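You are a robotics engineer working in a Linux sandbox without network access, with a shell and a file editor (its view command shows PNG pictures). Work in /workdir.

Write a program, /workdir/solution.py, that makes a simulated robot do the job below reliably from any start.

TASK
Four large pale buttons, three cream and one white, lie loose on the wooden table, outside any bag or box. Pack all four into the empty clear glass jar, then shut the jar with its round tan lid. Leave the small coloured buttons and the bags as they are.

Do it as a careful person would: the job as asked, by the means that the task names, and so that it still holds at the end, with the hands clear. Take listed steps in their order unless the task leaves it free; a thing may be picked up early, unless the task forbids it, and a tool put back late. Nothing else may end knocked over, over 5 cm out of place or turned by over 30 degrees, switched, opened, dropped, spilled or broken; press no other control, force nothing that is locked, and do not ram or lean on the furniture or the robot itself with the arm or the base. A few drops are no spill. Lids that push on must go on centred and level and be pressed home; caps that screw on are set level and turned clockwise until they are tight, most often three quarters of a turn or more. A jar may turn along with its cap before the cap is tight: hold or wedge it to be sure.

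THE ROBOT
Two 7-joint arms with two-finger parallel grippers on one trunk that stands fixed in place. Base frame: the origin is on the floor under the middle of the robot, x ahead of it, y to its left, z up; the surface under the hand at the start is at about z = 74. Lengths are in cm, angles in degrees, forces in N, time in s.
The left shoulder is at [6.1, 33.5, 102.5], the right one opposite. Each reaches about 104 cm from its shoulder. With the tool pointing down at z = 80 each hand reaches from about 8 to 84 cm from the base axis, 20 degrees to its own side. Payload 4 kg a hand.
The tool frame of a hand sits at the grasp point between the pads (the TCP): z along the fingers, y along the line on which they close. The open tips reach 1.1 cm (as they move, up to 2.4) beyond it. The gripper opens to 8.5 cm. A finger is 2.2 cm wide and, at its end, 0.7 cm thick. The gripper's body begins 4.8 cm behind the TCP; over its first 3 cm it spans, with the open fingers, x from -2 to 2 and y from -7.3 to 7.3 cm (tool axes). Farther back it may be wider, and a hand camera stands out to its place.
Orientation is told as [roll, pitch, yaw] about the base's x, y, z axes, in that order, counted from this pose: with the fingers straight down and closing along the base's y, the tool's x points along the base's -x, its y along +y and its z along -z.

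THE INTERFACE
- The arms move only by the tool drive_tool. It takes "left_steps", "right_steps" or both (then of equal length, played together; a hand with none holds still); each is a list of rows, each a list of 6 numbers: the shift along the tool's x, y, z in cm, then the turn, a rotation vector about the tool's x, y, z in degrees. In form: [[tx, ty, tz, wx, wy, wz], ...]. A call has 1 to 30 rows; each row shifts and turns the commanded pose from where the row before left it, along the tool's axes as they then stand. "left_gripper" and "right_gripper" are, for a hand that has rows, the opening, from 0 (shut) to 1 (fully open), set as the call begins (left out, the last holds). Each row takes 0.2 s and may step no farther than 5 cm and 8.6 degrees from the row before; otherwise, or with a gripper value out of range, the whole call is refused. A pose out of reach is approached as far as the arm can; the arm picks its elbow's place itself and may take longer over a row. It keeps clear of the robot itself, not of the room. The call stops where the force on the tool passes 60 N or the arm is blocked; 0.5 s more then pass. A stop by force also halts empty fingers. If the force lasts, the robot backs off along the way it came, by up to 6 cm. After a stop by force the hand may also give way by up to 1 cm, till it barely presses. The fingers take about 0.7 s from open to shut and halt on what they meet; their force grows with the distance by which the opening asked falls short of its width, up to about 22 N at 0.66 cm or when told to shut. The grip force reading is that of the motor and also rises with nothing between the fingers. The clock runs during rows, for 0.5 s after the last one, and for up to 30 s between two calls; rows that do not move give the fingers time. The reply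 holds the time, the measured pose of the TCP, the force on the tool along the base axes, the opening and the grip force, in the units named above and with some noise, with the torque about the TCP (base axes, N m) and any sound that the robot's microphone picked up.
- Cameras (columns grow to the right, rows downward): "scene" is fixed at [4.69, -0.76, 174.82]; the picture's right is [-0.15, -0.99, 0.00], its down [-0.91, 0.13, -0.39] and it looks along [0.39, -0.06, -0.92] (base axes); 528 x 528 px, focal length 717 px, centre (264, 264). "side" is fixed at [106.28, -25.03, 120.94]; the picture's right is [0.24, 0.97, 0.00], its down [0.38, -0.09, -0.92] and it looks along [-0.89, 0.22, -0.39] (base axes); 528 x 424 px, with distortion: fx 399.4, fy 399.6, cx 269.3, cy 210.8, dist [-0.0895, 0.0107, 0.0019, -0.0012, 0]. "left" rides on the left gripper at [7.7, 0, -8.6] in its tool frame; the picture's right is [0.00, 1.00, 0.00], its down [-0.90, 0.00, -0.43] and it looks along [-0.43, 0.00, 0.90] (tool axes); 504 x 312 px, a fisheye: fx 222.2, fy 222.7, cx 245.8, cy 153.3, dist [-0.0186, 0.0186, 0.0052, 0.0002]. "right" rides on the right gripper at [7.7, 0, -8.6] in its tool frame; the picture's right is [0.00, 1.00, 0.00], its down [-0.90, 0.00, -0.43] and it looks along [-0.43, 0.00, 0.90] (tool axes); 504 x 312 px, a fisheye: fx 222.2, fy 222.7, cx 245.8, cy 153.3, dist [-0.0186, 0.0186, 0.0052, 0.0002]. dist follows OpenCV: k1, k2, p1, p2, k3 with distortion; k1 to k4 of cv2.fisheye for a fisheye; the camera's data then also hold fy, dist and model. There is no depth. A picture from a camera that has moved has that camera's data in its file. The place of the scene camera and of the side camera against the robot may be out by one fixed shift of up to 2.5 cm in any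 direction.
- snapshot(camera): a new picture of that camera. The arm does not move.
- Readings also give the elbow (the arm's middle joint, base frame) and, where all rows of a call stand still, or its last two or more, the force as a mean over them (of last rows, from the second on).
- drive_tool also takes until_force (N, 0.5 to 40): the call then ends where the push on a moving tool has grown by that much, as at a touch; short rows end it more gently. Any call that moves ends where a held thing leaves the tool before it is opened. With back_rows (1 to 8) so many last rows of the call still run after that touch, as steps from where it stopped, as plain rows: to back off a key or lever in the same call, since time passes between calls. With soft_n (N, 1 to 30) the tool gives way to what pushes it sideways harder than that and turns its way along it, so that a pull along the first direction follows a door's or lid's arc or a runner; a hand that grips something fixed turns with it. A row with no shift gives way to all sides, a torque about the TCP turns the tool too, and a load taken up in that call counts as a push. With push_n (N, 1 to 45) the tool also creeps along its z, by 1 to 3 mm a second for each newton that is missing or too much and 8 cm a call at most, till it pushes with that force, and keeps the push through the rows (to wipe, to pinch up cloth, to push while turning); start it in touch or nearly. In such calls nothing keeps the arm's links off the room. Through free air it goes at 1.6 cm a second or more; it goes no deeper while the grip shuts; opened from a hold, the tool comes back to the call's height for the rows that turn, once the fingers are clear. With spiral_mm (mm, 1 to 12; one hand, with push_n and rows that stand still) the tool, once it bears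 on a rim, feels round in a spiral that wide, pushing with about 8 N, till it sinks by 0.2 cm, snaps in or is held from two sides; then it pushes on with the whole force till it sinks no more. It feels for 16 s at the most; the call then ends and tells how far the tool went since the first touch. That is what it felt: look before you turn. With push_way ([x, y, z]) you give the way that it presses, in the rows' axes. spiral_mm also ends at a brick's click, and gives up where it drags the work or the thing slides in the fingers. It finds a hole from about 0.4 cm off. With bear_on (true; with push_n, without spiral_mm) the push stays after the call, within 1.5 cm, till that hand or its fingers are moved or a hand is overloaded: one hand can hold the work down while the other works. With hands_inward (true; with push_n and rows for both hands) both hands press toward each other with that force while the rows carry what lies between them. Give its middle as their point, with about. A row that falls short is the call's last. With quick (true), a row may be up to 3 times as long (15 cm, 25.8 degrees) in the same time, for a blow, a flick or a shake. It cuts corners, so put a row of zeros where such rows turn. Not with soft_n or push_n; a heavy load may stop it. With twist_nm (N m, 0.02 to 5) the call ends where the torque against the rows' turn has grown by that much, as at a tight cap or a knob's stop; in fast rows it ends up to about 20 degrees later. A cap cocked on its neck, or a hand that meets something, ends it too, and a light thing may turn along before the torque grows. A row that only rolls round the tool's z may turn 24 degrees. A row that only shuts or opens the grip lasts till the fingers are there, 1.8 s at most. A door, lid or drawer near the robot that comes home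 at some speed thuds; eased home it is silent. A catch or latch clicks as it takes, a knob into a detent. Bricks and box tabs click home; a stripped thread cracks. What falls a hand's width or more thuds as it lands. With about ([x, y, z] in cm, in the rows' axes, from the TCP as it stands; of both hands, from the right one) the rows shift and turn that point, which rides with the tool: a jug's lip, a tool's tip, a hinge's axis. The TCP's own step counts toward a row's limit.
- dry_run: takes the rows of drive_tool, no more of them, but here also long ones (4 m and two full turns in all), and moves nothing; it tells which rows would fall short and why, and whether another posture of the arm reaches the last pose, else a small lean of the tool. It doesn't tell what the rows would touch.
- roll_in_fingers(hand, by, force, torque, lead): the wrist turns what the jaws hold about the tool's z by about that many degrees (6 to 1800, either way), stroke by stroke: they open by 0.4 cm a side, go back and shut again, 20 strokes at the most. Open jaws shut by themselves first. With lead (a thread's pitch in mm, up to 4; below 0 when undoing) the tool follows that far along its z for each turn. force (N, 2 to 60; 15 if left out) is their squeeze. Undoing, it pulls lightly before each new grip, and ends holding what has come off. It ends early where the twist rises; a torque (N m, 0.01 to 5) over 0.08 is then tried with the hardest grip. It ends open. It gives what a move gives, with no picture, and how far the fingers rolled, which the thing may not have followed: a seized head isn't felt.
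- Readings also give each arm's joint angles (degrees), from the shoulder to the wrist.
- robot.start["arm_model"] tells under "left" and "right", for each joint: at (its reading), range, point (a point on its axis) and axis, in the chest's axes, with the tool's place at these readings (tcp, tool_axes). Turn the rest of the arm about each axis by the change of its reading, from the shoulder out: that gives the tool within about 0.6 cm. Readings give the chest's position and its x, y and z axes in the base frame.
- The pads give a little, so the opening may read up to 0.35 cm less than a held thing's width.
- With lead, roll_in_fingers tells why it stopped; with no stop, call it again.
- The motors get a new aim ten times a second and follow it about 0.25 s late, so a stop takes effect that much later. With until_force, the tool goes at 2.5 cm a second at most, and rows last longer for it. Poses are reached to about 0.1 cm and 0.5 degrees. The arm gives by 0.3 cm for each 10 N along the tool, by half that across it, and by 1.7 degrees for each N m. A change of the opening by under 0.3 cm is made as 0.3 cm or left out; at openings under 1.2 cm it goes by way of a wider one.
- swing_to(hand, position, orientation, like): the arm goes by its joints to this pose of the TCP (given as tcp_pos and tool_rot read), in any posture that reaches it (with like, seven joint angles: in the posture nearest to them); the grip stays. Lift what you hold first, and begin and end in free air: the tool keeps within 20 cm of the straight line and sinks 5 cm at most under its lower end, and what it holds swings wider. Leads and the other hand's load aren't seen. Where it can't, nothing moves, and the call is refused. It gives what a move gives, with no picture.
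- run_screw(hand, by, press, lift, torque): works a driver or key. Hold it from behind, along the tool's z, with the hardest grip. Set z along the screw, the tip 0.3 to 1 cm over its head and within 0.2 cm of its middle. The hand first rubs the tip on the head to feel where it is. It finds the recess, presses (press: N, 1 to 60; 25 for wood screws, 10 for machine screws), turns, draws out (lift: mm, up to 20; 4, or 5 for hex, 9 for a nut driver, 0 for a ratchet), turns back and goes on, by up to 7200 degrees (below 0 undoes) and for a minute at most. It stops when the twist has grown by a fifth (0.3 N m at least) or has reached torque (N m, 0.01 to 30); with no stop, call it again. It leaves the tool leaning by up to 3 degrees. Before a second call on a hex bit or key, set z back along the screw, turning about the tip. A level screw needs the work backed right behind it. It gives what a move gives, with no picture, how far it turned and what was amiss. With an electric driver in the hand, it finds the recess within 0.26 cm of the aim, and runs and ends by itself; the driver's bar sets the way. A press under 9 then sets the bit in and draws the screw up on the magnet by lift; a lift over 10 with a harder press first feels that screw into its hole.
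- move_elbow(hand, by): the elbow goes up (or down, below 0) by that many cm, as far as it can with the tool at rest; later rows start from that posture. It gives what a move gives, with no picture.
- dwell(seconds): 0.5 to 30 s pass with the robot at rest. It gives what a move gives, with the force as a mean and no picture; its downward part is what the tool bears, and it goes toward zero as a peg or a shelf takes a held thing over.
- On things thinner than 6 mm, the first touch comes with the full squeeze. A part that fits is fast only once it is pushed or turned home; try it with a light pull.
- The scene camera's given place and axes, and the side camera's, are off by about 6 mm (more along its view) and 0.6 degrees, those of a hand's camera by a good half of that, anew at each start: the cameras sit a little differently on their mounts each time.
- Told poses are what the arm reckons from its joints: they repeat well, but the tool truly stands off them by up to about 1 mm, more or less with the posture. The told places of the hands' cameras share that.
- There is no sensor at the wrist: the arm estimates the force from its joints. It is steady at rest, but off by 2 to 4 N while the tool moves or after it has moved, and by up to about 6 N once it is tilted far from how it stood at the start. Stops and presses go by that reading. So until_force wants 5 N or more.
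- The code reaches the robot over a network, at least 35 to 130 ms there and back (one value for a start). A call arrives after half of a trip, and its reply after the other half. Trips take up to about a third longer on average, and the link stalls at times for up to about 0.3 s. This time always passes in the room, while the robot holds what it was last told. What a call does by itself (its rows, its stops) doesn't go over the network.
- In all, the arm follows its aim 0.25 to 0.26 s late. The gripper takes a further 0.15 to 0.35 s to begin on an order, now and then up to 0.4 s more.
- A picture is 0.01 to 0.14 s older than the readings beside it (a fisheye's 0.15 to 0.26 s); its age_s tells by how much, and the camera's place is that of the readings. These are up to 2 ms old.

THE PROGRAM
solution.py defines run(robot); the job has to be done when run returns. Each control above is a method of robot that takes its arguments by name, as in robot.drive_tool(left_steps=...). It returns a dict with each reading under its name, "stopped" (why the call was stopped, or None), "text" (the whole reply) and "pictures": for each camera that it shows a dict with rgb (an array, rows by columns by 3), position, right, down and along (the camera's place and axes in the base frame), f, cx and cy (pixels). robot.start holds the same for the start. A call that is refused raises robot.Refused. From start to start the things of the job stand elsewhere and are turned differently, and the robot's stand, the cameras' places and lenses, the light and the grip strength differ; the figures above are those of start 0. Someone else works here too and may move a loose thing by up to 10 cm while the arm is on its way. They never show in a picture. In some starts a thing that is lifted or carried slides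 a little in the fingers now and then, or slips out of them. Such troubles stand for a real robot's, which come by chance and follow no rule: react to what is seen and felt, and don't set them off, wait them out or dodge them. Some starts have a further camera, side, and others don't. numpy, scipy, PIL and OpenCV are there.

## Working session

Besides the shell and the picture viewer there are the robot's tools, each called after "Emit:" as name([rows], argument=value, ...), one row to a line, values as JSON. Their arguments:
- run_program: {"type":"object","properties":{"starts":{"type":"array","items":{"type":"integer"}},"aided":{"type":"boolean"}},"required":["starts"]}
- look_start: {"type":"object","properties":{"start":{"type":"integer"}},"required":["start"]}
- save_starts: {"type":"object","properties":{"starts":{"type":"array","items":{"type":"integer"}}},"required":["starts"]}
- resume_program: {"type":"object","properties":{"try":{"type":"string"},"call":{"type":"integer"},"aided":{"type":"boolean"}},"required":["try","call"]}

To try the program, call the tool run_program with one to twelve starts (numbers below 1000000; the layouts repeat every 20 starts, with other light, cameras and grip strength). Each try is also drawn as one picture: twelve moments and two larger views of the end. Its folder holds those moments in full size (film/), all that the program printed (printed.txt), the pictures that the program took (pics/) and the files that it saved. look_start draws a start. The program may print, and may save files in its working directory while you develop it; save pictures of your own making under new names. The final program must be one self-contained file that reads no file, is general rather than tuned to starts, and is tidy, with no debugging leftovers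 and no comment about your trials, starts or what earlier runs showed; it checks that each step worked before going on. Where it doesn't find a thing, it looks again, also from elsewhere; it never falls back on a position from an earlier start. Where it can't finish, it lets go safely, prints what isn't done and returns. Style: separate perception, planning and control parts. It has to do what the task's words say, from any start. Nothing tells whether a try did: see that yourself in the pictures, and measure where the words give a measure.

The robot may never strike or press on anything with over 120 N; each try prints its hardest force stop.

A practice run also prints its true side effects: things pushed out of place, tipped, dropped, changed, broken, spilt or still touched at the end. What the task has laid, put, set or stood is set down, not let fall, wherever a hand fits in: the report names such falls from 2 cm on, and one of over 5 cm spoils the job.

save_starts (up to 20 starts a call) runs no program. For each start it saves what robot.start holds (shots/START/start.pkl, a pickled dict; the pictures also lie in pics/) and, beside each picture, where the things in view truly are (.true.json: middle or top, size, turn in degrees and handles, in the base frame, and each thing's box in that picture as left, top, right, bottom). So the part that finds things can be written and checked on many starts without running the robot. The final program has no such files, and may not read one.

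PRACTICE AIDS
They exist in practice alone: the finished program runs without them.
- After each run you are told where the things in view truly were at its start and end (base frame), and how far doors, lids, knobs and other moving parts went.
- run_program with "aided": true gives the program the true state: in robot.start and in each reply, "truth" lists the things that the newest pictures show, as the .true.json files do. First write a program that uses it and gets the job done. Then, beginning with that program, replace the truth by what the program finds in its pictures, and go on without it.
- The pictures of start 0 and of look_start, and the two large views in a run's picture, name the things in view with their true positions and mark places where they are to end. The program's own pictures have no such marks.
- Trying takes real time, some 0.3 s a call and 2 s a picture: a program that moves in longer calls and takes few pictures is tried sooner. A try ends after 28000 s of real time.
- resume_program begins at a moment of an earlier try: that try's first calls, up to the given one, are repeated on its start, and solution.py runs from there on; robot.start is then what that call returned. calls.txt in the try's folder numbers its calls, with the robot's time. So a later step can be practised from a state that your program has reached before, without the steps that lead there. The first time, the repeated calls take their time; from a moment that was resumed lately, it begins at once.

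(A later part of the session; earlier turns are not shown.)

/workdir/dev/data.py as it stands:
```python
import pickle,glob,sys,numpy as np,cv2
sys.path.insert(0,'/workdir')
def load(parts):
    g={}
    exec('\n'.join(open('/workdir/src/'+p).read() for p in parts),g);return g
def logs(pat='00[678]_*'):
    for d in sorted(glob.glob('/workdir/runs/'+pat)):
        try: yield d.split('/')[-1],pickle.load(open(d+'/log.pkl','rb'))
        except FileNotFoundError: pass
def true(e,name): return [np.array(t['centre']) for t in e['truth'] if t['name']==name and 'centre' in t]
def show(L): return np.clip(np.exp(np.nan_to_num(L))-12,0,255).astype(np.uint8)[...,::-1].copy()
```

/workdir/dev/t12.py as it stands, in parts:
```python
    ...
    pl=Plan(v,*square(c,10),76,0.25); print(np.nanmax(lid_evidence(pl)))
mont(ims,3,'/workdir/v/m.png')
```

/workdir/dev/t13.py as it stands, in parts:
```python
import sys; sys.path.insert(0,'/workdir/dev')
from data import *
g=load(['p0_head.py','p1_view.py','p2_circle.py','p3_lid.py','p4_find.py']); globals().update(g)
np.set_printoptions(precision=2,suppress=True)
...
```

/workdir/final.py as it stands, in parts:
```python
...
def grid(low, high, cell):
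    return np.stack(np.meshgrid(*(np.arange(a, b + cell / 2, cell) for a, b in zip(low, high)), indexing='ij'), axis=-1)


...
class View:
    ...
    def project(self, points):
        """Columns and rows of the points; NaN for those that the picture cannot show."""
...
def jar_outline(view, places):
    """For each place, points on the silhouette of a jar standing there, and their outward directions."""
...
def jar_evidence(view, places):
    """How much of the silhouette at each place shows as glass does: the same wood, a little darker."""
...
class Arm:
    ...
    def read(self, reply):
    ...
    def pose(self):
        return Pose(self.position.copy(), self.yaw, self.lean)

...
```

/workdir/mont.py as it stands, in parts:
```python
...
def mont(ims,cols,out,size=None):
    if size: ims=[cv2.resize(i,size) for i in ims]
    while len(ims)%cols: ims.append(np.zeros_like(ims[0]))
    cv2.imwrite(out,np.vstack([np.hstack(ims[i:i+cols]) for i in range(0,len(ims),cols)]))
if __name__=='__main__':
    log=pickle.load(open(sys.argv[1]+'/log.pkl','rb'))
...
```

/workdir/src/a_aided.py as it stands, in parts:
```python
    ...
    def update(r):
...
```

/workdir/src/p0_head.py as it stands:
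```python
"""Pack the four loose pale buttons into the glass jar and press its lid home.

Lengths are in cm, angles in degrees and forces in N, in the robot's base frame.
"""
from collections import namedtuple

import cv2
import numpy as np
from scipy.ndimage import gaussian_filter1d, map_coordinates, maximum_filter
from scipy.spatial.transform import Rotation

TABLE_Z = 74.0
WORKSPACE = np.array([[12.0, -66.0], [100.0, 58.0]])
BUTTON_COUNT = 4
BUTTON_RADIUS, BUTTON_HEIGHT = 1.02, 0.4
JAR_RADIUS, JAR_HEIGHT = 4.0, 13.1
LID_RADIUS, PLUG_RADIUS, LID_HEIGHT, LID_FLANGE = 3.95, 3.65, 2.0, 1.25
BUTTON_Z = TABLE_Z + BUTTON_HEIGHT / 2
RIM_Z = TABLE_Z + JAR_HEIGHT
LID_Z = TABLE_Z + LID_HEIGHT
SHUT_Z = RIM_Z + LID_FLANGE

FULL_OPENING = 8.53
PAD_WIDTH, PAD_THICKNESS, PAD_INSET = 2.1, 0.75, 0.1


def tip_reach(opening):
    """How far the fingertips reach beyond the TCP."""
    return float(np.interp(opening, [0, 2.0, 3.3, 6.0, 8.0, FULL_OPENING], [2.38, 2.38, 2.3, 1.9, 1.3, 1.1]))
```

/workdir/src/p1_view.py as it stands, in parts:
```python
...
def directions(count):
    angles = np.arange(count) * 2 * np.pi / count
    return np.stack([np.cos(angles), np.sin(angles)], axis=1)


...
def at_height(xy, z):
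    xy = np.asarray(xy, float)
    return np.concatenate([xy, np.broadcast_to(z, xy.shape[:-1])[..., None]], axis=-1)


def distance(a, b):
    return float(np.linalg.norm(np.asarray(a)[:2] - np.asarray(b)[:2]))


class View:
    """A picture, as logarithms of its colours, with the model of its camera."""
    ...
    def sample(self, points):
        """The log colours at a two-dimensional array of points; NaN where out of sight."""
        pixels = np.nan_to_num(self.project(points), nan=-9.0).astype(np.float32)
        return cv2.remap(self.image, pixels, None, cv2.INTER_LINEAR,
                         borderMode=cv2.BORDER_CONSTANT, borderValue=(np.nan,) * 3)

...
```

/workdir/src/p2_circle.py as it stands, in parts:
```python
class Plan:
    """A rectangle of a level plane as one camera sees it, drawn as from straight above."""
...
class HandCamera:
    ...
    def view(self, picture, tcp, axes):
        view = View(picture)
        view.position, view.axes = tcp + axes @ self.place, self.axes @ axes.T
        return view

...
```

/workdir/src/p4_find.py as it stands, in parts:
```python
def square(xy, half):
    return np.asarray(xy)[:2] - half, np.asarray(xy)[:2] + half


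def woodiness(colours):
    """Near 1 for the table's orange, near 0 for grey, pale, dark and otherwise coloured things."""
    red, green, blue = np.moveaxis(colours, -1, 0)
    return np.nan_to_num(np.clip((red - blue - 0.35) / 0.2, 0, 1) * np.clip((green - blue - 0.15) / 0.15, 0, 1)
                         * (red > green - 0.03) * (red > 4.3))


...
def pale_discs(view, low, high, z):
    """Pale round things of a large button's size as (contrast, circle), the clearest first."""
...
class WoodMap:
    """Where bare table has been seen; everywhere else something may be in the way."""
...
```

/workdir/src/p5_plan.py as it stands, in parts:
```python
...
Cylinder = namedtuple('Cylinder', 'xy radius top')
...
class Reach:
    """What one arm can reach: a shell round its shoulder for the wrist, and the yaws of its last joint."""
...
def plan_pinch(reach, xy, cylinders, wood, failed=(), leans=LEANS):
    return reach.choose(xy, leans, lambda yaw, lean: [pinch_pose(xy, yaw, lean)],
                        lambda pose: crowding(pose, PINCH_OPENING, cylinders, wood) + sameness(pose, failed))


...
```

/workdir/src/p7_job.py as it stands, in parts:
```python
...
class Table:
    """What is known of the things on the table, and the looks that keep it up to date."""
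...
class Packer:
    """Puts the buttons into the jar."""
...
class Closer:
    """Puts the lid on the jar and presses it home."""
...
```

Emit:
run_program(starts=[0,7,11,12,13,16,18,19], aided=true)

```text
start 0: the program ran to its end; ended at 235 s after 146 calls; force stops 0; side effects: none; picture: runs/013_start0/film.png
truly, at the start (base frame, cm): large button middle [58.7, -20.2, 74.2], turned 89.0 degrees; glass storage jar middle [24.8, 4.7, 80.6], turned 65.0 degrees; large button middle [27.1, -3.9, 74.2], turned -175.0 degrees; large button middle [48.0, 8.8, 74.2], turned -97.0 degrees; large button middle [39.1, -3.9, 74.2], turned -152.0 degrees; lid middle [40.0, -23.0, 75.0], turned 90.0 degrees; bag of safety pins middle [60.6, 10.6, 74.7], turned 90.0 degrees; bag of white labels middle [62.9, 11.3, 75.1], turned 90.0 degrees
truly, at the end (base frame, cm): large button middle [24.4, 7.1, 74.6], turned -66.0 degrees; glass storage jar middle [24.8, 4.6, 80.6], turned 65.0 degrees; large button middle [24.8, 4.9, 75.3], turned -175.0 degrees; large button middle [24.6, 4.8, 75.0], turned -100.0 degrees; large button middle [24.7, 4.7, 74.6], turned 130.0 degrees; sack of offcuts middle [66.0, 52.8, 85.4], turned 90.0 degrees; large button middle [30.9, 71.3, 75.3], turned 136.0 degrees; large button middle [29.3, 74.9, 75.3], turned 133.0 degrees; large button middle [27.1, 73.5, 75.3], turned 153.0 degrees; sorting tray middle [29.0, 74.5, 75.2], turned 90.0 degrees
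A button slipped out of the fingers.
The buttons are in the jar and its lid has snapped shut.

start 7: the program ran to its end; ended at 224 s after 135 calls; force stops 0; side effects: none; picture: runs/013_start7/film.png
truly, at the start (base frame, cm): large button middle [63.7, -28.1, 74.2], turned 106.0 degrees; glass storage jar middle [29.9, 3.8, 80.6], turned -77.0 degrees; large button middle [36.3, 12.8, 74.2], turned -79.0 degrees; large button middle [32.0, 24.4, 74.2], turned 116.0 degrees; large button middle [55.7, 40.5, 74.2], turned 12.0 degrees; lid middle [45.0, -18.0, 75.0], turned 90.0 degrees
truly, at the end (base frame, cm): large button middle [29.9, 3.8, 74.6], turned 122.0 degrees; glass storage jar middle [29.9, 3.8, 80.6], turned -77.0 degrees; large button middle [29.7, 3.5, 75.0], turned -73.0 degrees; large button middle [28.6, 5.6, 74.6], turned 91.0 degrees; large button middle [30.2, 3.7, 75.3], turned 19.0 degrees; sack of offcuts middle [71.0, 57.8, 85.4], turned 90.0 degrees
The lid slipped out of the fingers.
The buttons are in the jar and its lid has snapped shut.

start 11: the program ran to its end; ended at 189 s after 123 calls; force stops 0; side effects: none; picture: runs/013_start11/film.png
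truly, at the start (base frame, cm): large button middle [59.9, -21.0, 74.2], turned 137.0 degrees; glass storage jar middle [35.3, 8.1, 80.6], turned -130.0 degrees; large button middle [33.5, -8.4, 74.2], turned -172.0 degrees; large button middle [47.4, -5.9, 74.2], turned 72.0 degrees; large button middle [27.0, 15.5, 74.2], turned -43.0 degrees; lid middle [45.0, -23.0, 75.0], turned 90.0 degrees
truly, at the end (base frame, cm): large button middle [34.6, 8.6, 75.0], turned 174.0 degrees; glass storage jar middle [35.3, 8.1, 80.6], turned -130.0 degrees; large button middle [35.0, 10.2, 74.6], turned -97.0 degrees; large button middle [35.2, 7.8, 74.6], turned -52.0 degrees; large button middle [37.6, 7.5, 74.6], turned -163.0 degrees; sack of offcuts middle [71.0, 52.8, 85.4], turned 90.0 degrees; large button middle [35.9, 71.3, 75.3], turned 136.0 degrees; large button middle [36.3, 71.1, 75.0], turned 123.0 degrees; large button middle [36.6, 70.6, 74.6], turned 163.0 degrees; button middle [38.1, 72.0, 74.9], turned 93.0 degrees; large button middle [33.6, 70.6, 75.0], turned 143.0 degrees; large button middle [33.5, 70.4, 74.6], turned 130.0 degrees; large button middle [30.1, 69.6, 74.6], turned 104.0 degrees; large button middle [36.4, 73.9, 75.3], turned 134.0 degrees; button middle [29.9, 70.2, 74.9], turned 120.0 degrees; button middle [34.1, 72.5, 74.6], turned 176.0 degrees
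The buttons are in the jar and its lid has snapped shut.

start 12: the program ran to its end; ended at 215 s after 129 calls; force stops 0; side effects: none; picture: runs/013_start12/film.png
truly, at the start (base frame, cm): large button middle [64.7, -12.0, 74.2], turned -85.0 degrees; glass storage jar middle [41.7, -11.6, 80.6], turned -67.0 degrees; large button middle [44.4, -32.8, 74.2], turned 132.0 degrees; large button middle [48.7, -1.7, 74.2], turned -120.0 degrees; large button middle [36.9, 34.5, 74.2], turned -151.0 degrees; lid middle [45.0, -23.0, 75.0], turned 90.0 degrees; bag of safety pins middle [65.6, 10.6, 74.7], turned 90.0 degrees; bag of white labels middle [67.9, 11.3, 75.1], turned 90.0 degrees
truly, at the end (base frame, cm): large button middle [41.8, -11.6, 75.0], turned -72.0 degrees; glass storage jar middle [41.7, -11.6, 80.6], turned -67.0 degrees; large button middle [41.6, -11.6, 74.6], turned 123.0 degrees; large button middle [39.5, -11.0, 74.6], turned -123.0 degrees; large button middle [44.1, -12.6, 74.6], turned 180.0 degrees; sack of offcuts middle [71.0, 52.8, 85.4], turned 90.0 degrees; sorting tray middle [34.0, 74.5, 75.2], turned 90.0 degrees; lid middle [41.7, -11.6, 87.4], turned 87.0 degrees
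The buttons are in the jar and its lid has snapped shut.

start 13: the program ran to its end; ended at 332 s after 214 calls; force stops 0; side effects: none; picture: runs/013_start13/film.png
truly, at the start (base frame, cm): large button middle [53.8, -19.4, 74.2], turned 153.0 degrees; glass storage jar middle [28.8, -20.8, 80.6], turned -144.0 degrees; large button middle [27.5, 13.4, 74.2], turned 8.0 degrees; large button middle [42.2, 2.9, 74.2], turned 147.0 degrees; large button middle [40.3, 30.6, 74.2], turned -67.0 degrees; bag of safety pins middle [60.6, 15.6, 74.7], turned 90.0 degrees; bag of white labels middle [62.9, 16.3, 75.1], turned 90.0 degrees; lid middle [40.0, -18.0, 75.0], turned 90.0 degrees; bag of black cord ends middle [66.5, 7.1, 74.7], turned 90.0 degrees; bag of brass rings middle [69.3, 13.7, 74.8], turned 90.0 degrees; bag of trouser hooks middle [70.4, 10.6, 75.0], turned 90.0 degrees; bag of olive buttons middle [68.2, 22.2, 74.7], turned 90.0 degrees; bag of black buttons middle [69.5, 2.3, 74.4], turned 90.0 degrees; bag of slate buttons middle [69.2, 18.8, 75.0], turned 90.0 degrees; zip bag middle [72.0, 1.7, 74.7]; bag of steel rings middle [74.3, 15.5, 74.9], turned 90.0 degrees
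truly, at the end (base frame, cm): large button middle [27.0, -22.4, 74.6], turned 123.0 degrees; glass storage jar middle [28.8, -20.8, 80.6], turned -144.0 degrees; large button middle [29.1, -21.6, 74.6], turned 10.0 degrees; large button middle [31.0, -19.9, 74.6], turned -33.0 degrees; large button middle [27.1, -18.9, 74.6], turned -85.0 degrees; sack of offcuts middle [66.0, 57.8, 85.4], turned 90.0 degrees; lid middle [28.8, -20.8, 87.4], turned 95.0 degrees; large button middle [30.9, 76.3, 75.3], turned 136.0 degrees; large button middle [28.6, 75.6, 75.0], turned 143.0 degrees
A button slipped out of the fingers.
A button slipped out of the fingers.
A button slipped out of the fingers.
The buttons are in the jar and its lid has snapped shut.

start 16: the program ran to its end; ended at 209 s after 134 calls; force stops 0; side effects: none; picture: runs/013_start16/film.png
truly, at the start (base frame, cm): large button middle [66.4, -30.2, 74.2], turned -147.0 degrees; glass storage jar middle [38.0, 1.1, 80.6], turned 125.0 degrees; large button middle [52.7, -19.8, 74.2], turned 77.0 degrees; large button middle [41.7, 15.7, 74.2], turned -117.0 degrees; large button middle [48.3, 33.1, 74.2], turned -154.0 degrees; bag of safety pins middle [60.6, 10.6, 74.7], turned 90.0 degrees; bag of white labels middle [62.9, 11.3, 75.1], turned 90.0 degrees; lid middle [40.0, -23.0, 75.0], turned 90.0 degrees; bag of olive buttons middle [68.2, 17.2, 74.7], turned 90.0 degrees; bag of black cord ends middle [66.5, 2.1, 74.7], turned 90.0 degrees; bag of brass rings middle [69.3, 8.7, 74.8], turned 90.0 degrees; bag of slate buttons middle [69.2, 13.8, 75.0], turned 90.0 degrees; bag of trouser hooks middle [70.4, 5.6, 75.0], turned 90.0 degrees
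truly, at the end (base frame, cm): large button middle [39.8, -4.5, 74.6], turned -15.0 degrees; glass storage jar middle [37.7, -5.1, 80.6], turned 125.0 degrees; large button middle [38.0, -5.6, 74.6], turned -152.0 degrees; large button middle [37.7, -2.6, 74.6], turned 176.0 degrees; large button middle [35.7, -3.4, 74.6], turned -135.0 degrees; sack of offcuts middle [66.0, 52.8, 85.4], turned 90.0 degrees
The buttons are in the jar and its lid has snapped shut.

start 18: the program ran to its end; ended at 204 s after 126 calls; force stops 0; side effects: none; picture: runs/013_start18/film.png
truly, at the start (base frame, cm): large button middle [61.6, -15.7, 74.2], turned -100.0 degrees; glass storage jar middle [39.8, -7.5, 80.6], turned 158.0 degrees; large button middle [54.5, -15.1, 74.2], turned 146.0 degrees; large button middle [45.4, 26.6, 74.2], turned -93.0 degrees; large button middle [55.9, 7.3, 74.2], turned -37.0 degrees; lid middle [45.0, -23.0, 75.0], turned 90.0 degrees
truly, at the end (base frame, cm): large button middle [39.4, -4.9, 74.6], turned -101.0 degrees; glass storage jar middle [39.8, -7.5, 80.6], turned 158.0 degrees; large button middle [39.5, -8.0, 74.6], turned -174.0 degrees; large button middle [39.0, -7.0, 74.9], turned -86.0 degrees; large button middle [41.3, -8.8, 74.8], turned 155.0 degrees; sack of offcuts middle [71.0, 52.8, 85.4], turned 90.0 degrees
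The buttons are in the jar and its lid has snapped shut.

start 19: the program ran to its end; ended at 288 s after 190 calls; force stops 0; side effects: none; picture: runs/013_start19/film.png
truly, at the start (base frame, cm): large button middle [62.4, -25.0, 74.2], turned 27.0 degrees; glass storage jar middle [41.1, 0.9, 80.6], turned 132.0 degrees; large button middle [55.0, -15.3, 74.2], turned 100.0 degrees; large button middle [57.9, 27.7, 74.2], turned 41.0 degrees; large button middle [36.0, 29.4, 74.2], turned 129.0 degrees; lid middle [45.0, -18.0, 75.0], turned 90.0 degrees; bag of safety pins middle [65.6, 15.6, 74.7], turned 90.0 degrees; bag of white labels middle [67.9, 16.3, 75.1], turned 90.0 degrees
truly, at the end (base frame, cm): large button middle [41.2, 2.5, 74.6], turned 147.0 degrees; glass storage jar middle [41.1, 0.9, 80.6], turned 132.0 degrees; large button middle [40.8, 0.2, 74.6], turned 90.0 degrees; large button middle [41.5, 3.4, 75.0], turned -142.0 degrees; large button middle [41.1, 0.9, 75.0], turned 120.0 degrees; sack of offcuts middle [71.0, 57.8, 85.4], turned 90.0 degrees
A button slipped out of the fingers.
A button slipped out of the fingers.
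The buttons are in the jar and its lid has snapped shut.
```

```bash
cd /workdir; cat > dev/sum.py <<'E'
import sys,glob,re,pickle
for d in sorted(glob.glob('/workdir/runs/'+sys.argv[1]+'_*')):
    try: L=open(d+'/trace.txt').read().split('\n')
    except FileNotFoundError: continue
    ev=[];n=0
    for l in L:
        s=l.strip(); m=re.match(r'#(\d+) ',s)
        if m:
            n=int(m.group(1))
            if 'left the tool' in s: ev.append('%d:SLIP%s'%(n,re.search(r'\[.*?\]',s).group(0).replace(' ','')))
            elif re.search(r'j7 -?\d+ +[a-z]',s) and 'changed by as much' not in s: ev.append('%d:STOP(%s)'%(n,s.split('j7')[1][4:44]))
            if ' swing ' in s and n>4: ev.append('%d:swing'%n)
        elif re.match(r'< (fit_rim|spot_lid|Table.spot_button|Table.visit_jar|Closer.pick) None|< (jar_shows|Packer.pinch|Closer.seat|Closer.press|Closer.take_over) False',s): ev.append('%d:%s'%(n,s[2:].replace('Table.','').replace(' ','=')))
        elif re.match(r'> (Table.survey|\w+.set_down|Closer.turn_over)',s) and n>5: ev.append('%d:%s'%(n,s[2:].replace('Table.','').replace('  ','')))
        elif s.startswith('Traceback'): ev.append('TRACEBACK')
    cnt=' '.join(l.split()[-1] for l in L if '< buttons_in_jar' in l); ar=' '.join(l.split()[-1] for l in L if '< pale_area' in l)
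    print(d.split('/')[-1],'|',' '.join(ev),'| n',cnt,'| a',ar)
E
python dev/sum.py 013
```

```text
013_start0 | 47:SLIP[29.54,1.09,92.55] 47:visit_jar=None 84:survey0 | n 1 1 1 1 2 | a 3.44 3.40 8.86 7.98
013_start11 |  | n 1 2 1 2 | a 4.41 8.78 10.13 14.38
013_start12 | 21:jar_shows=False | n 1 2 2 3 | a 3.95 7.09 10.91 11.53
013_start13 | 46:SLIP[42.25,2.83,91.27] 85:survey0 111:SLIP[34.9,-21.04,92.59] 111:visit_jar=None 112:survey1 142:SLIP[34.65,-20.52,92.63] 142:visit_jar=None 143:survey2 214:swing | n 1 2 2 2 2 4 | a 3.28 7.12 11.11 13.63
013_start16 | 17:fit_rim=None 29:jar_shows=False | n 1 2 3 4 | a 4.82 8.84 13.26 17.13
013_start18 | 21:jar_shows=False | n 1 1 2 2 | a 4.38 7.10 11.76 13.48
013_start19 | 19:jar_shows=False 89:SLIP[45.16,5.3,92.66] 89:visit_jar=None 90:survey0 107:jar_shows=False 119:SLIP[59.42,-10.41,89.49] 119:survey1 140:jar_shows=False | n 1 2 1 1 1 | a 4.14 8.07 9.25 10.96
013_start7 | 103:SLIP[44.92,-18.18,88.73] 135:swing | n 1 2 2 1 | a 5.46 7.80 8.85 11.87
```

```bash
cd /workdir; cat > dev/jarpics.py <<'E'
import sys; sys.path.insert(0,'/workdir/dev')
from data import *
from mont import mont
import re
g=load(['p0_head.py','p1_view.py','p2_circle.py','p3_lid.py','p4_find.py']); globals().update(g)
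def V(e):
    v=View(e['pic']); v.position=e['tcp']+e['axes']@e['mount'][0]; v.axes=e['mount'][1]@e['axes'].T; return v
def calls(pat,fn):
    for name,log in logs(pat):
        L=open('/workdir/runs/'+name+'/trace.txt').read().split('\n')
        for i,l in enumerate(L):
            m=re.match(r' *> %s view(\d+) \[(.*?)\]'%fn,l)
            if m: yield name,log,int(m.group(1)),np.array(m.group(2).split(),float),L[i+1].split()[-1]
if __name__=='__main__':
    ims=[]
    for name,log,k,xy,res in calls(sys.argv[1],'buttons_in_jar'):
        v=V(log[k]); im=show(Plan(v,*square(xy,4.5),74.7,0.05).colours)
        n=sum(distance(c,xy)<4 for c in true(log[k],'large button'))
        cv2.putText(im,'%s %d:%s/%d'%(name[9:],k,res,n),(2,14),0,0.5,(0,255,0),1); ims.append(im)
    mont(ims,8,'/workdir/v/m.png')
E
python dev/jarpics.py '01[03]_*'
```

```text
(no output)
```

View /workdir/v/m.png

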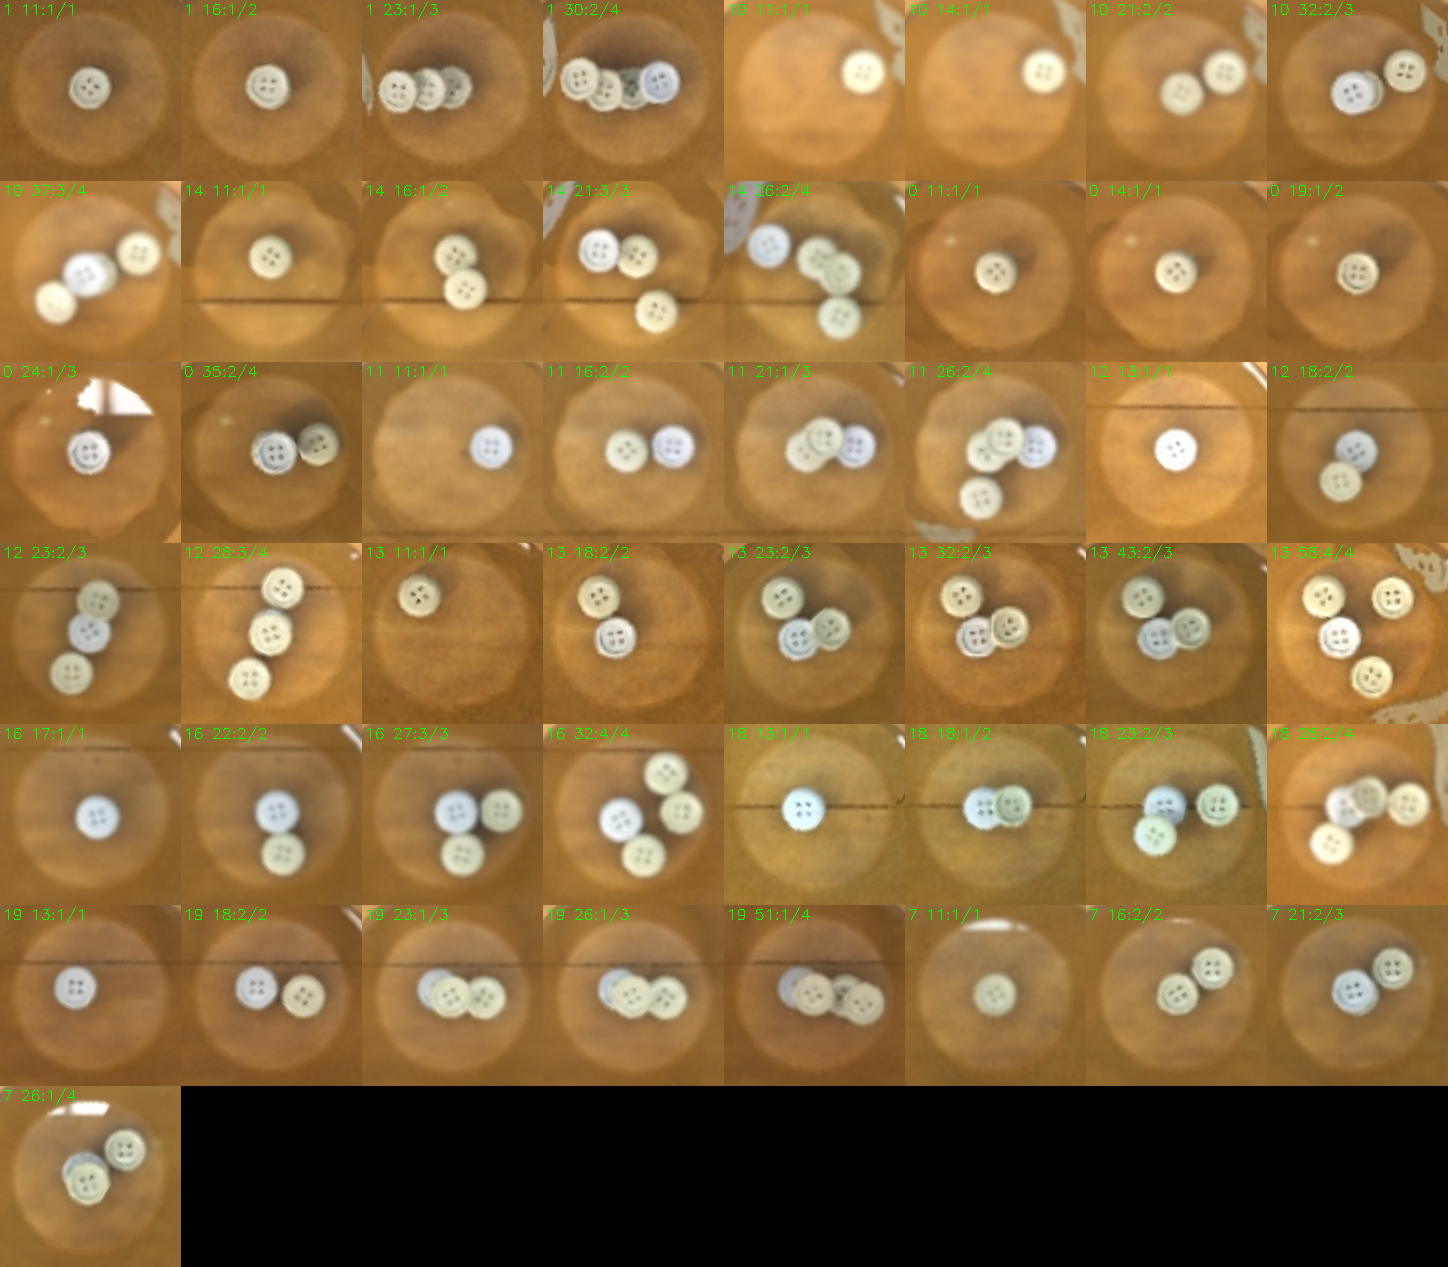

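```bash
cd /workdir; for s in 0 13 19 7; do echo == $s; grep -n "left the tool\|^ *= \|< spot_lid" runs/013_start$s/trace.txt | cut -c1-200 | sed 's/Thing//g; s/F\[.*j7//'; done; cat > dev/t14.py <<'E'
import sys; sys.path.insert(0,'/workdir/dev')
from jarpics import *
ims=[]
for name,log,k,xy,res in calls('01[03]_*','jar_shows'):
    v=V(log[k]); sc=jar_evidence(v, grid(*square(xy, 0.5), 0.1).reshape(-1, 2)).max()
    pts,_=jar_outline(v,xy[None]); px=v.project(pts[0]); vis=np.mean((px[:,0]>0)&(px[:,0]<504)&(px[:,1]>0)&(px[:,1]<312))
    if sc<0.55:
        print(name,k,log[k]['tag'],'%.2f vis %.2f'%(sc,vis), 'off %.1f'%min([distance(c,xy) for c in true(log[k],'glass storage jar')] or [-1]))
        if sc<0.45:
            im=log[k]['pic']['rgb'][:,:,::-1].copy()
            for p in px:
                if np.isfinite(p).all(): cv2.circle(im,tuple(int(x) for x in p),1,(0,255,0),-1)
            cv2.putText(im,'%s %d'%(name,k),(5,20),0,0.6,(0,255,0),2); ims.append(im)
mont(ims[:9],3,'/workdir/v/m.png')
E
python dev/t14.py
```

```text
== 0
19:= jar [24.8  4.8] lid [ 40.25 -23.    76.  ] buttons ([48.29  8.84 74.4 ], [39.41 -3.79 74.4 ], [27.25 -4.09 74.4 ], [ 58.97 -20.29  74.4 ]) packed 0+0
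92:    #47 drive r t83 [29.54, 1.09, 92.55] [-0.2, -0.4, -36.2]  62 the held thing left the tool; the comman ['heard: thud']
211:= jar [24.82  4.76] lid [ 40.25 -23.    76.  ] buttons ([34.21  1.42 74.4 ]) packed 3+1
263:  < spot_lid ([ 40.17 -23.17  75.67], [-0.  0.  1.], 0.97, False)
268:    < spot_lid ([ 40.08 -23.12  75.83], [ 0. -0.  1.], 0.83, False)
304:  < spot_lid ([24.86  4.53 88.45], [ 0.01 -0.    1.  ], 0.91, False)
== 13
19:= jar [ 28.4 -21.2] lid [ 39.75 -18.5   76.  ] buttons ([ 53.64 -19.77  74.4 ], [40.21 30.36 74.4 ], [42.11  2.42 74.4 ], [27.5  13.02 74.4 ]) packed 0+0
88:  #46 drive r t78 [42.25, 2.83, 91.27] [0.0, -0.1, -5.5]  104 the held thing left the tool; the comman ['heard: thud']
198:= jar [ 28.88 -20.81] lid [ 39.75 -18.5   76.  ] buttons ([42.18  2.79 74.4 ]) packed 3+0
219:    #111 drive r t177 [34.9, -21.04, 92.59] [0.2, -0.2, -1.1]  131 the held thing left the tool; the comman ['heard: thud']
252:= jar [ 28.7  -20.82] lid [ 39.75 -18.5   76.  ] buttons ([42.63 -3.37 74.4 ]) packed 3+1
273:    #142 drive l t223 [34.65, -20.52, 92.63] [-0.3, -0.3, 2.6]  91 the held thing left the tool; the comman ['heard: thud']
310:= jar [ 28.8  -20.81] lid [ 39.75 -18.5   76.  ] buttons ([ 35.01 -14.26  74.4 ]) packed 3+2
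362:  < spot_lid ([ 39.96 -18.14  75.76], [-0.  0.  1.], 1.00, False)
369:    < spot_lid ([ 39.98 -18.    75.91], [ 0. -0.  1.], 0.89, False)
406:  < spot_lid ([ 28.81 -20.84  88.34], [ 0. -0.  1.], 0.83, False)
== 19
18:= jar [41.2  0.8] lid [ 44.75 -18.    76.  ] buttons ([ 54.9  -15.35  74.4 ], [ 62.31 -25.08  74.4 ], [36.15 29.37 74.4 ], [58.19 27.78 74.4 ]) packed 0+0
192:    #89 drive l t142 [45.16, 5.3, 92.66] [0.5, -0.1, 47.1]  80 the held thing left the tool; the comman ['heard: thud']
221:= jar [41.1   0.85] lid [ 44.75 -18.    76.  ] buttons ([ 59.2  -10.55  74.4 ]) packed 3+1
252:  #119 drive r t182 [59.42, -10.41, 89.49] [0.1, -0.1, -27.0]  113 the held thing left the tool; the comman ['heard: thud']
274:= jar [41.    0.92] lid [ 44.75 -18.    76.  ] buttons ([59.84 -9.85 74.4 ]) packed 3+1
337:  < spot_lid ([ 44.9  -17.95  75.77], [-0.  0.  1.], 1.00, False)
344:    < spot_lid ([ 44.91 -17.96  75.96], [-0.  0.  1.], 0.99, False)
382:  < spot_lid ([41.06  0.96 88.4 ], [-0. -0.  1.], 0.90, False)
== 7
20:= jar [30.   3.6] lid [ 45. -18.  76.] buttons ([55.58 40.4  74.4 ], [36.08 12.66 74.4 ], [31.79 24.25 74.4 ], [ 63.7  -28.32  74.4 ]) packed 0+0
215:  < spot_lid ([ 44.95 -18.01  75.79], [-0.  0.  1.], 1.00, False)
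220:    < spot_lid ([ 44.91 -18.06  75.91], [0. 0. 1.], 0.96, False)
226:    #103 drive l t171 [44.92, -18.18, 88.73] [0.2, 0.1, -2.9]  144 the held thing left the tool; the comman 
235:  < spot_lid ([ 44.82 -18.19  75.82], [-0.  0.  1.], 0.97, False)
240:    < spot_lid ([ 44.85 -18.14  75.88], [ 0. -0.  1.], 0.99, False)
278:  < spot_lid ([29.91  3.69 88.32], [ 0. -0.  1.], 0.87, False)
010_start1 17 Packer.pick 0.11 vis 0.18 off 0.1
010_start1 24 Packer.pick 0.32 vis 1.00 off 0.1
010_start14 17 Packer.pick 0.49 vis 1.00 off 0.1
013_start0 7 Packer.pick 0.46 vis 0.47 off 0.0
013_start11 12 Packer.pick 0.46 vis 0.47 off 0.1
013_start11 22 Packer.pick 0.45 vis 1.00 off 0.2
013_start12 7 Packer.pick 0.29 vis 0.29 off 0.1
013_start16 11 Packer.pick 0.00 vis 0.00 off 0.2
013_start18 7 Packer.pick 0.26 vis 0.26 off 0.1
013_start18 19 Packer.pick 0.42 vis 0.56 off 0.1
013_start19 7 Packer.pick 0.00 vis 0.00 off 0.1
013_start19 33 Packer.pick 0.00 vis 0.00 off 0.1
013_start19 45 Packer.pick 0.00 vis 0.00 off 0.1
013_start19 52 Closer.next_step 0.54 vis 0.65 off 0.1
```

View /workdir/v/m.png

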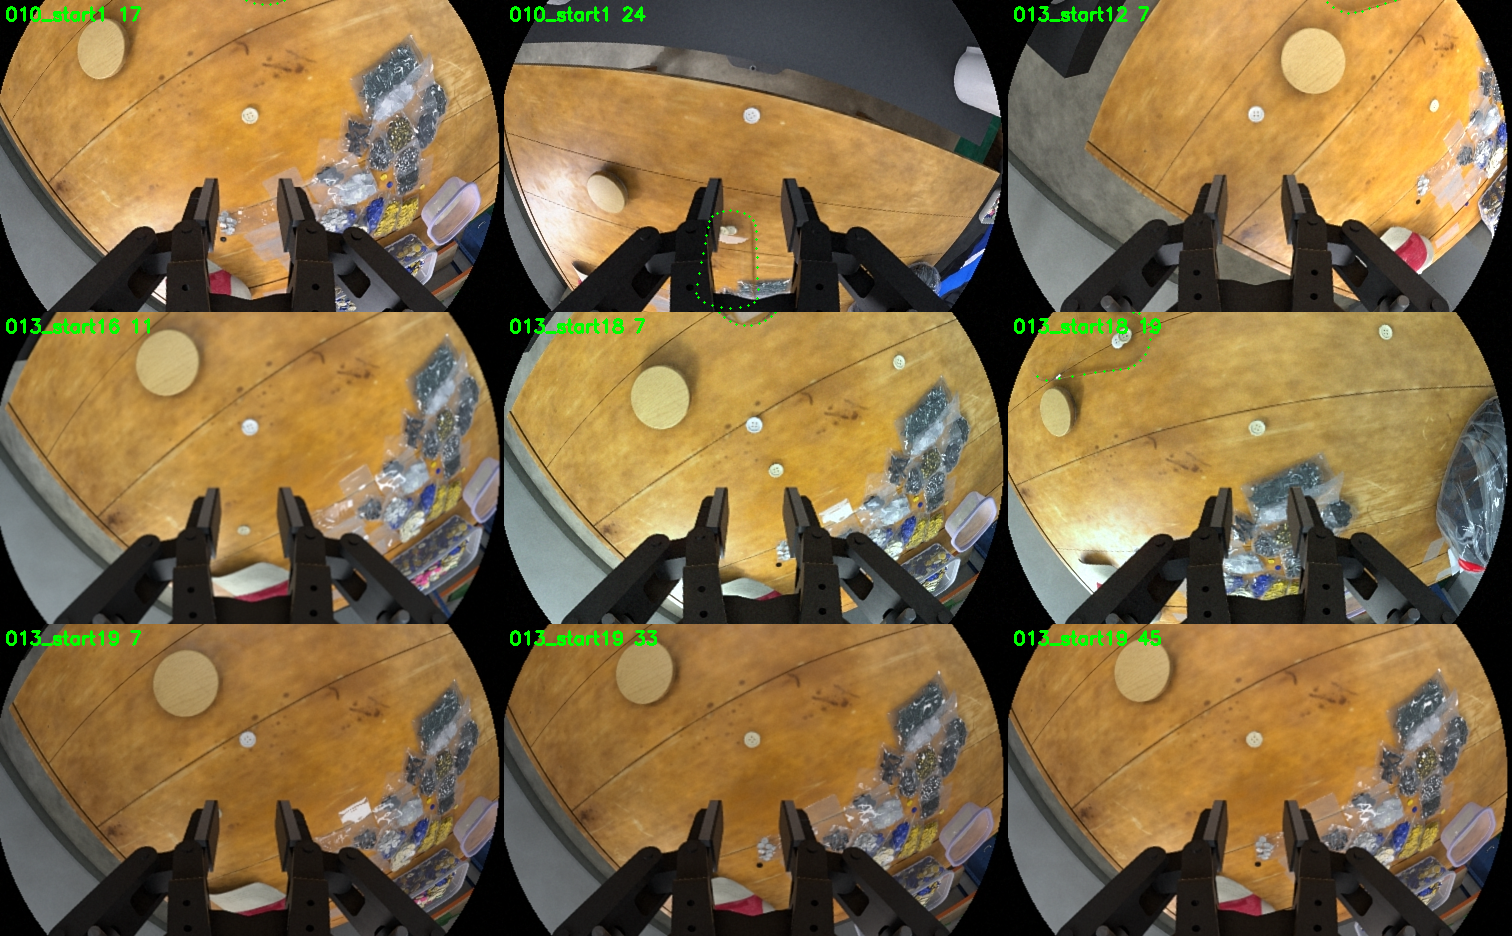

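```bash
cd /workdir; cat > dev/t15.py <<'E'
import sys; sys.path.insert(0,'/workdir/dev')
from jarpics import *
np.set_printoptions(precision=2,suppress=True,linewidth=200)
res={'hover':[],'low':[]}; fp=[]
for name,log in logs('01[03]_*'):
    for k,e in enumerate(log):
        v=V(e); T=[c for c in true(e,'large button') if c[1]<60]
        if e['tag']=='Packer.pick':
            for s,c in pale_discs(v,*square(e['tcp'],3.5),BUTTON_Z):
                if distance(c.centre,e['tcp'])<2.5 and s>0.3:
                    h=(v.position[2]-BUTTON_Z)*(1-BUTTON_RADIUS/c.radius)
                    res['hover' if e['tcp'][2]>85 else 'low'].append(h)
        if e['tag']=='Arm.sweep' and k<6:
            T=[c for j in range(6) for c in true(log[j],'large button') if c[1]<60]
            for s,c in pale_discs(v,*WORKSPACE,BUTTON_Z):
                if min(distance(c.centre,t) for t in T)>1.5:
                    around = c.centre + np.array([1.7, 2.5])[:, None, None] * directions(24)
                    fp.append((name[9:],k,np.round(c.centre).tolist(),round(s,2),round(c.support,2),round(float(woodiness(v.sample(at_height(around, TABLE_Z))).mean()),2)))
for k,r in res.items(): print(k,len(r),np.percentile(r,[0,5,50,95,100]))
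print(len(fp)); 
for f in sorted(fp,key=lambda f:-f[3]*f[4]**4)[:25]: print(f)
E
python dev/t15.py; cat > dev/t16.py <<'E'
import sys; sys.path.insert(0,'/workdir/dev')
from data import *
g=load(['p0_head.py','p1_view.py','p2_circle.py','p3_lid.py','p4_find.py','p5_plan.py']); globals().update(g)
s=pickle.load(open('/workdir/shots/1/start.pkl','rb')); R=[Reach(s,x) for x in ('left','right')]
w=WoodMap(); w.busy*=0
for nm,c in (('jar',Cylinder(np.array([27.,-22]),4,RIM_Z)),('jar',Cylinder(np.array([42.,0]),4,RIM_Z)),('jar',Cylinder(np.array([62.,5]),4,RIM_Z)),('lid',Cylinder(np.array([40.,-23]),3.95,LID_Z))):
    for d in (4.7,5.0,5.6,6.5):
        out=[]
        for u in directions(8):
            b=min((plan_pinch(r,c.xy+d*u,[c],w) for r in R),key=lambda x:x.cost); out.append('--' if b.pose is None else '%d'%b.pose.lean)
        print(nm,c.xy,d,out)
E
python dev/t16.py
```

```text
hover 59 [-0.3  -0.09  0.31  0.74  0.84]
low 52 [-0.09 -0.07  0.15  0.31  0.51]
198
('14', 1, [91.0, -36.0], 0.75, 0.93, 0.31)
('10', 4, [74.0, -43.0], 0.44, 1.0, 0.54)
('0', 0, [98.0, 8.0], 0.56, 0.94, 0.32)
('0', 0, [98.0, -6.0], 0.48, 0.97, 0.45)
('0', 0, [62.0, -56.0], 0.51, 0.9, 0.3)
('0', 0, [61.0, -56.0], 0.51, 0.89, 0.28)
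('16', 0, [79.0, 51.0], 0.32, 0.97, 0.0)
('1', 3, [82.0, -30.0], 0.43, 0.89, 0.38)
('13', 2, [74.0, -18.0], 0.41, 0.9, 0.57)
('11', 5, [74.0, -0.0], 0.3, 0.97, 0.28)
('10', 1, [95.0, -55.0], 0.44, 0.88, 0.19)
('0', 0, [80.0, 51.0], 0.39, 0.9, 0.0)
('13', 3, [97.0, -3.0], 0.39, 0.9, 0.5)
('0', 3, [96.0, 30.0], 0.51, 0.83, 0.0)
('0', 1, [95.0, -55.0], 0.38, 0.89, 0.0)
('13', 0, [98.0, -1.0], 0.27, 0.96, 0.39)
('0', 2, [68.0, 15.0], 0.29, 0.94, 0.03)
('19', 4, [77.0, -9.0], 0.3, 0.93, 0.63)
('14', 1, [97.0, -54.0], 0.34, 0.9, 0.0)
('1', 0, [78.0, 50.0], 0.31, 0.92, 0.0)
('11', 2, [76.0, -7.0], 0.33, 0.9, 0.34)
('10', 1, [81.0, 49.0], 0.41, 0.85, 0.0)
('10', 2, [86.0, -2.0], 0.39, 0.86, 0.0)
('11', 3, [71.0, -1.0], 0.25, 0.96, 0.39)
('18', 3, [72.0, -0.0], 0.27, 0.94, 0.38)
jar [ 27. -22.] 4.7 ['--', '--', '--', '--', '--', '--', '--', '--']
jar [ 27. -22.] 5.0 ['--', '--', '--', '--', '--', '--', '--', '--']
jar [ 27. -22.] 5.6 ['--', '--', '--', '--', '--', '--', '--', '--']
jar [ 27. -22.] 6.5 ['28', '-24', '-24', '-24', '-24', '-24', '28', '28']
jar [42.  0.] 4.7 ['--', '--', '--', '--', '--', '--', '--', '--']
jar [42.  0.] 5.0 ['--', '--', '--', '--', '--', '--', '--', '--']
jar [42.  0.] 5.6 ['--', '--', '--', '--', '--', '--', '--', '--']
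jar [42.  0.] 6.5 ['28', '-24', '-24', '-24', '-24', '-24', '-24', '-24']
jar [62.  5.] 4.7 ['--', '--', '--', '--', '--', '--', '--', '--']
jar [62.  5.] 5.0 ['--', '--', '--', '--', '--', '--', '--', '--']
jar [62.  5.] 5.6 ['--', '--', '--', '--', '--', '--', '--', '--']
jar [62.  5.] 6.5 ['--', '28', '28', '-24', '-24', '-24', '28', '32']
lid [ 40. -23.] 4.7 ['--', '--', '--', '--', '--', '--', '--', '--']
lid [ 40. -23.] 5.0 ['-12', '-8', '8', '8', '8', '8', '-8', '-12']
lid [ 40. -23.] 5.6 ['0', '0', '0', '0', '0', '0', '0', '0']
lid [ 40. -23.] 6.5 ['0', '0', '0', '0', '0', '0', '0', '0']
```

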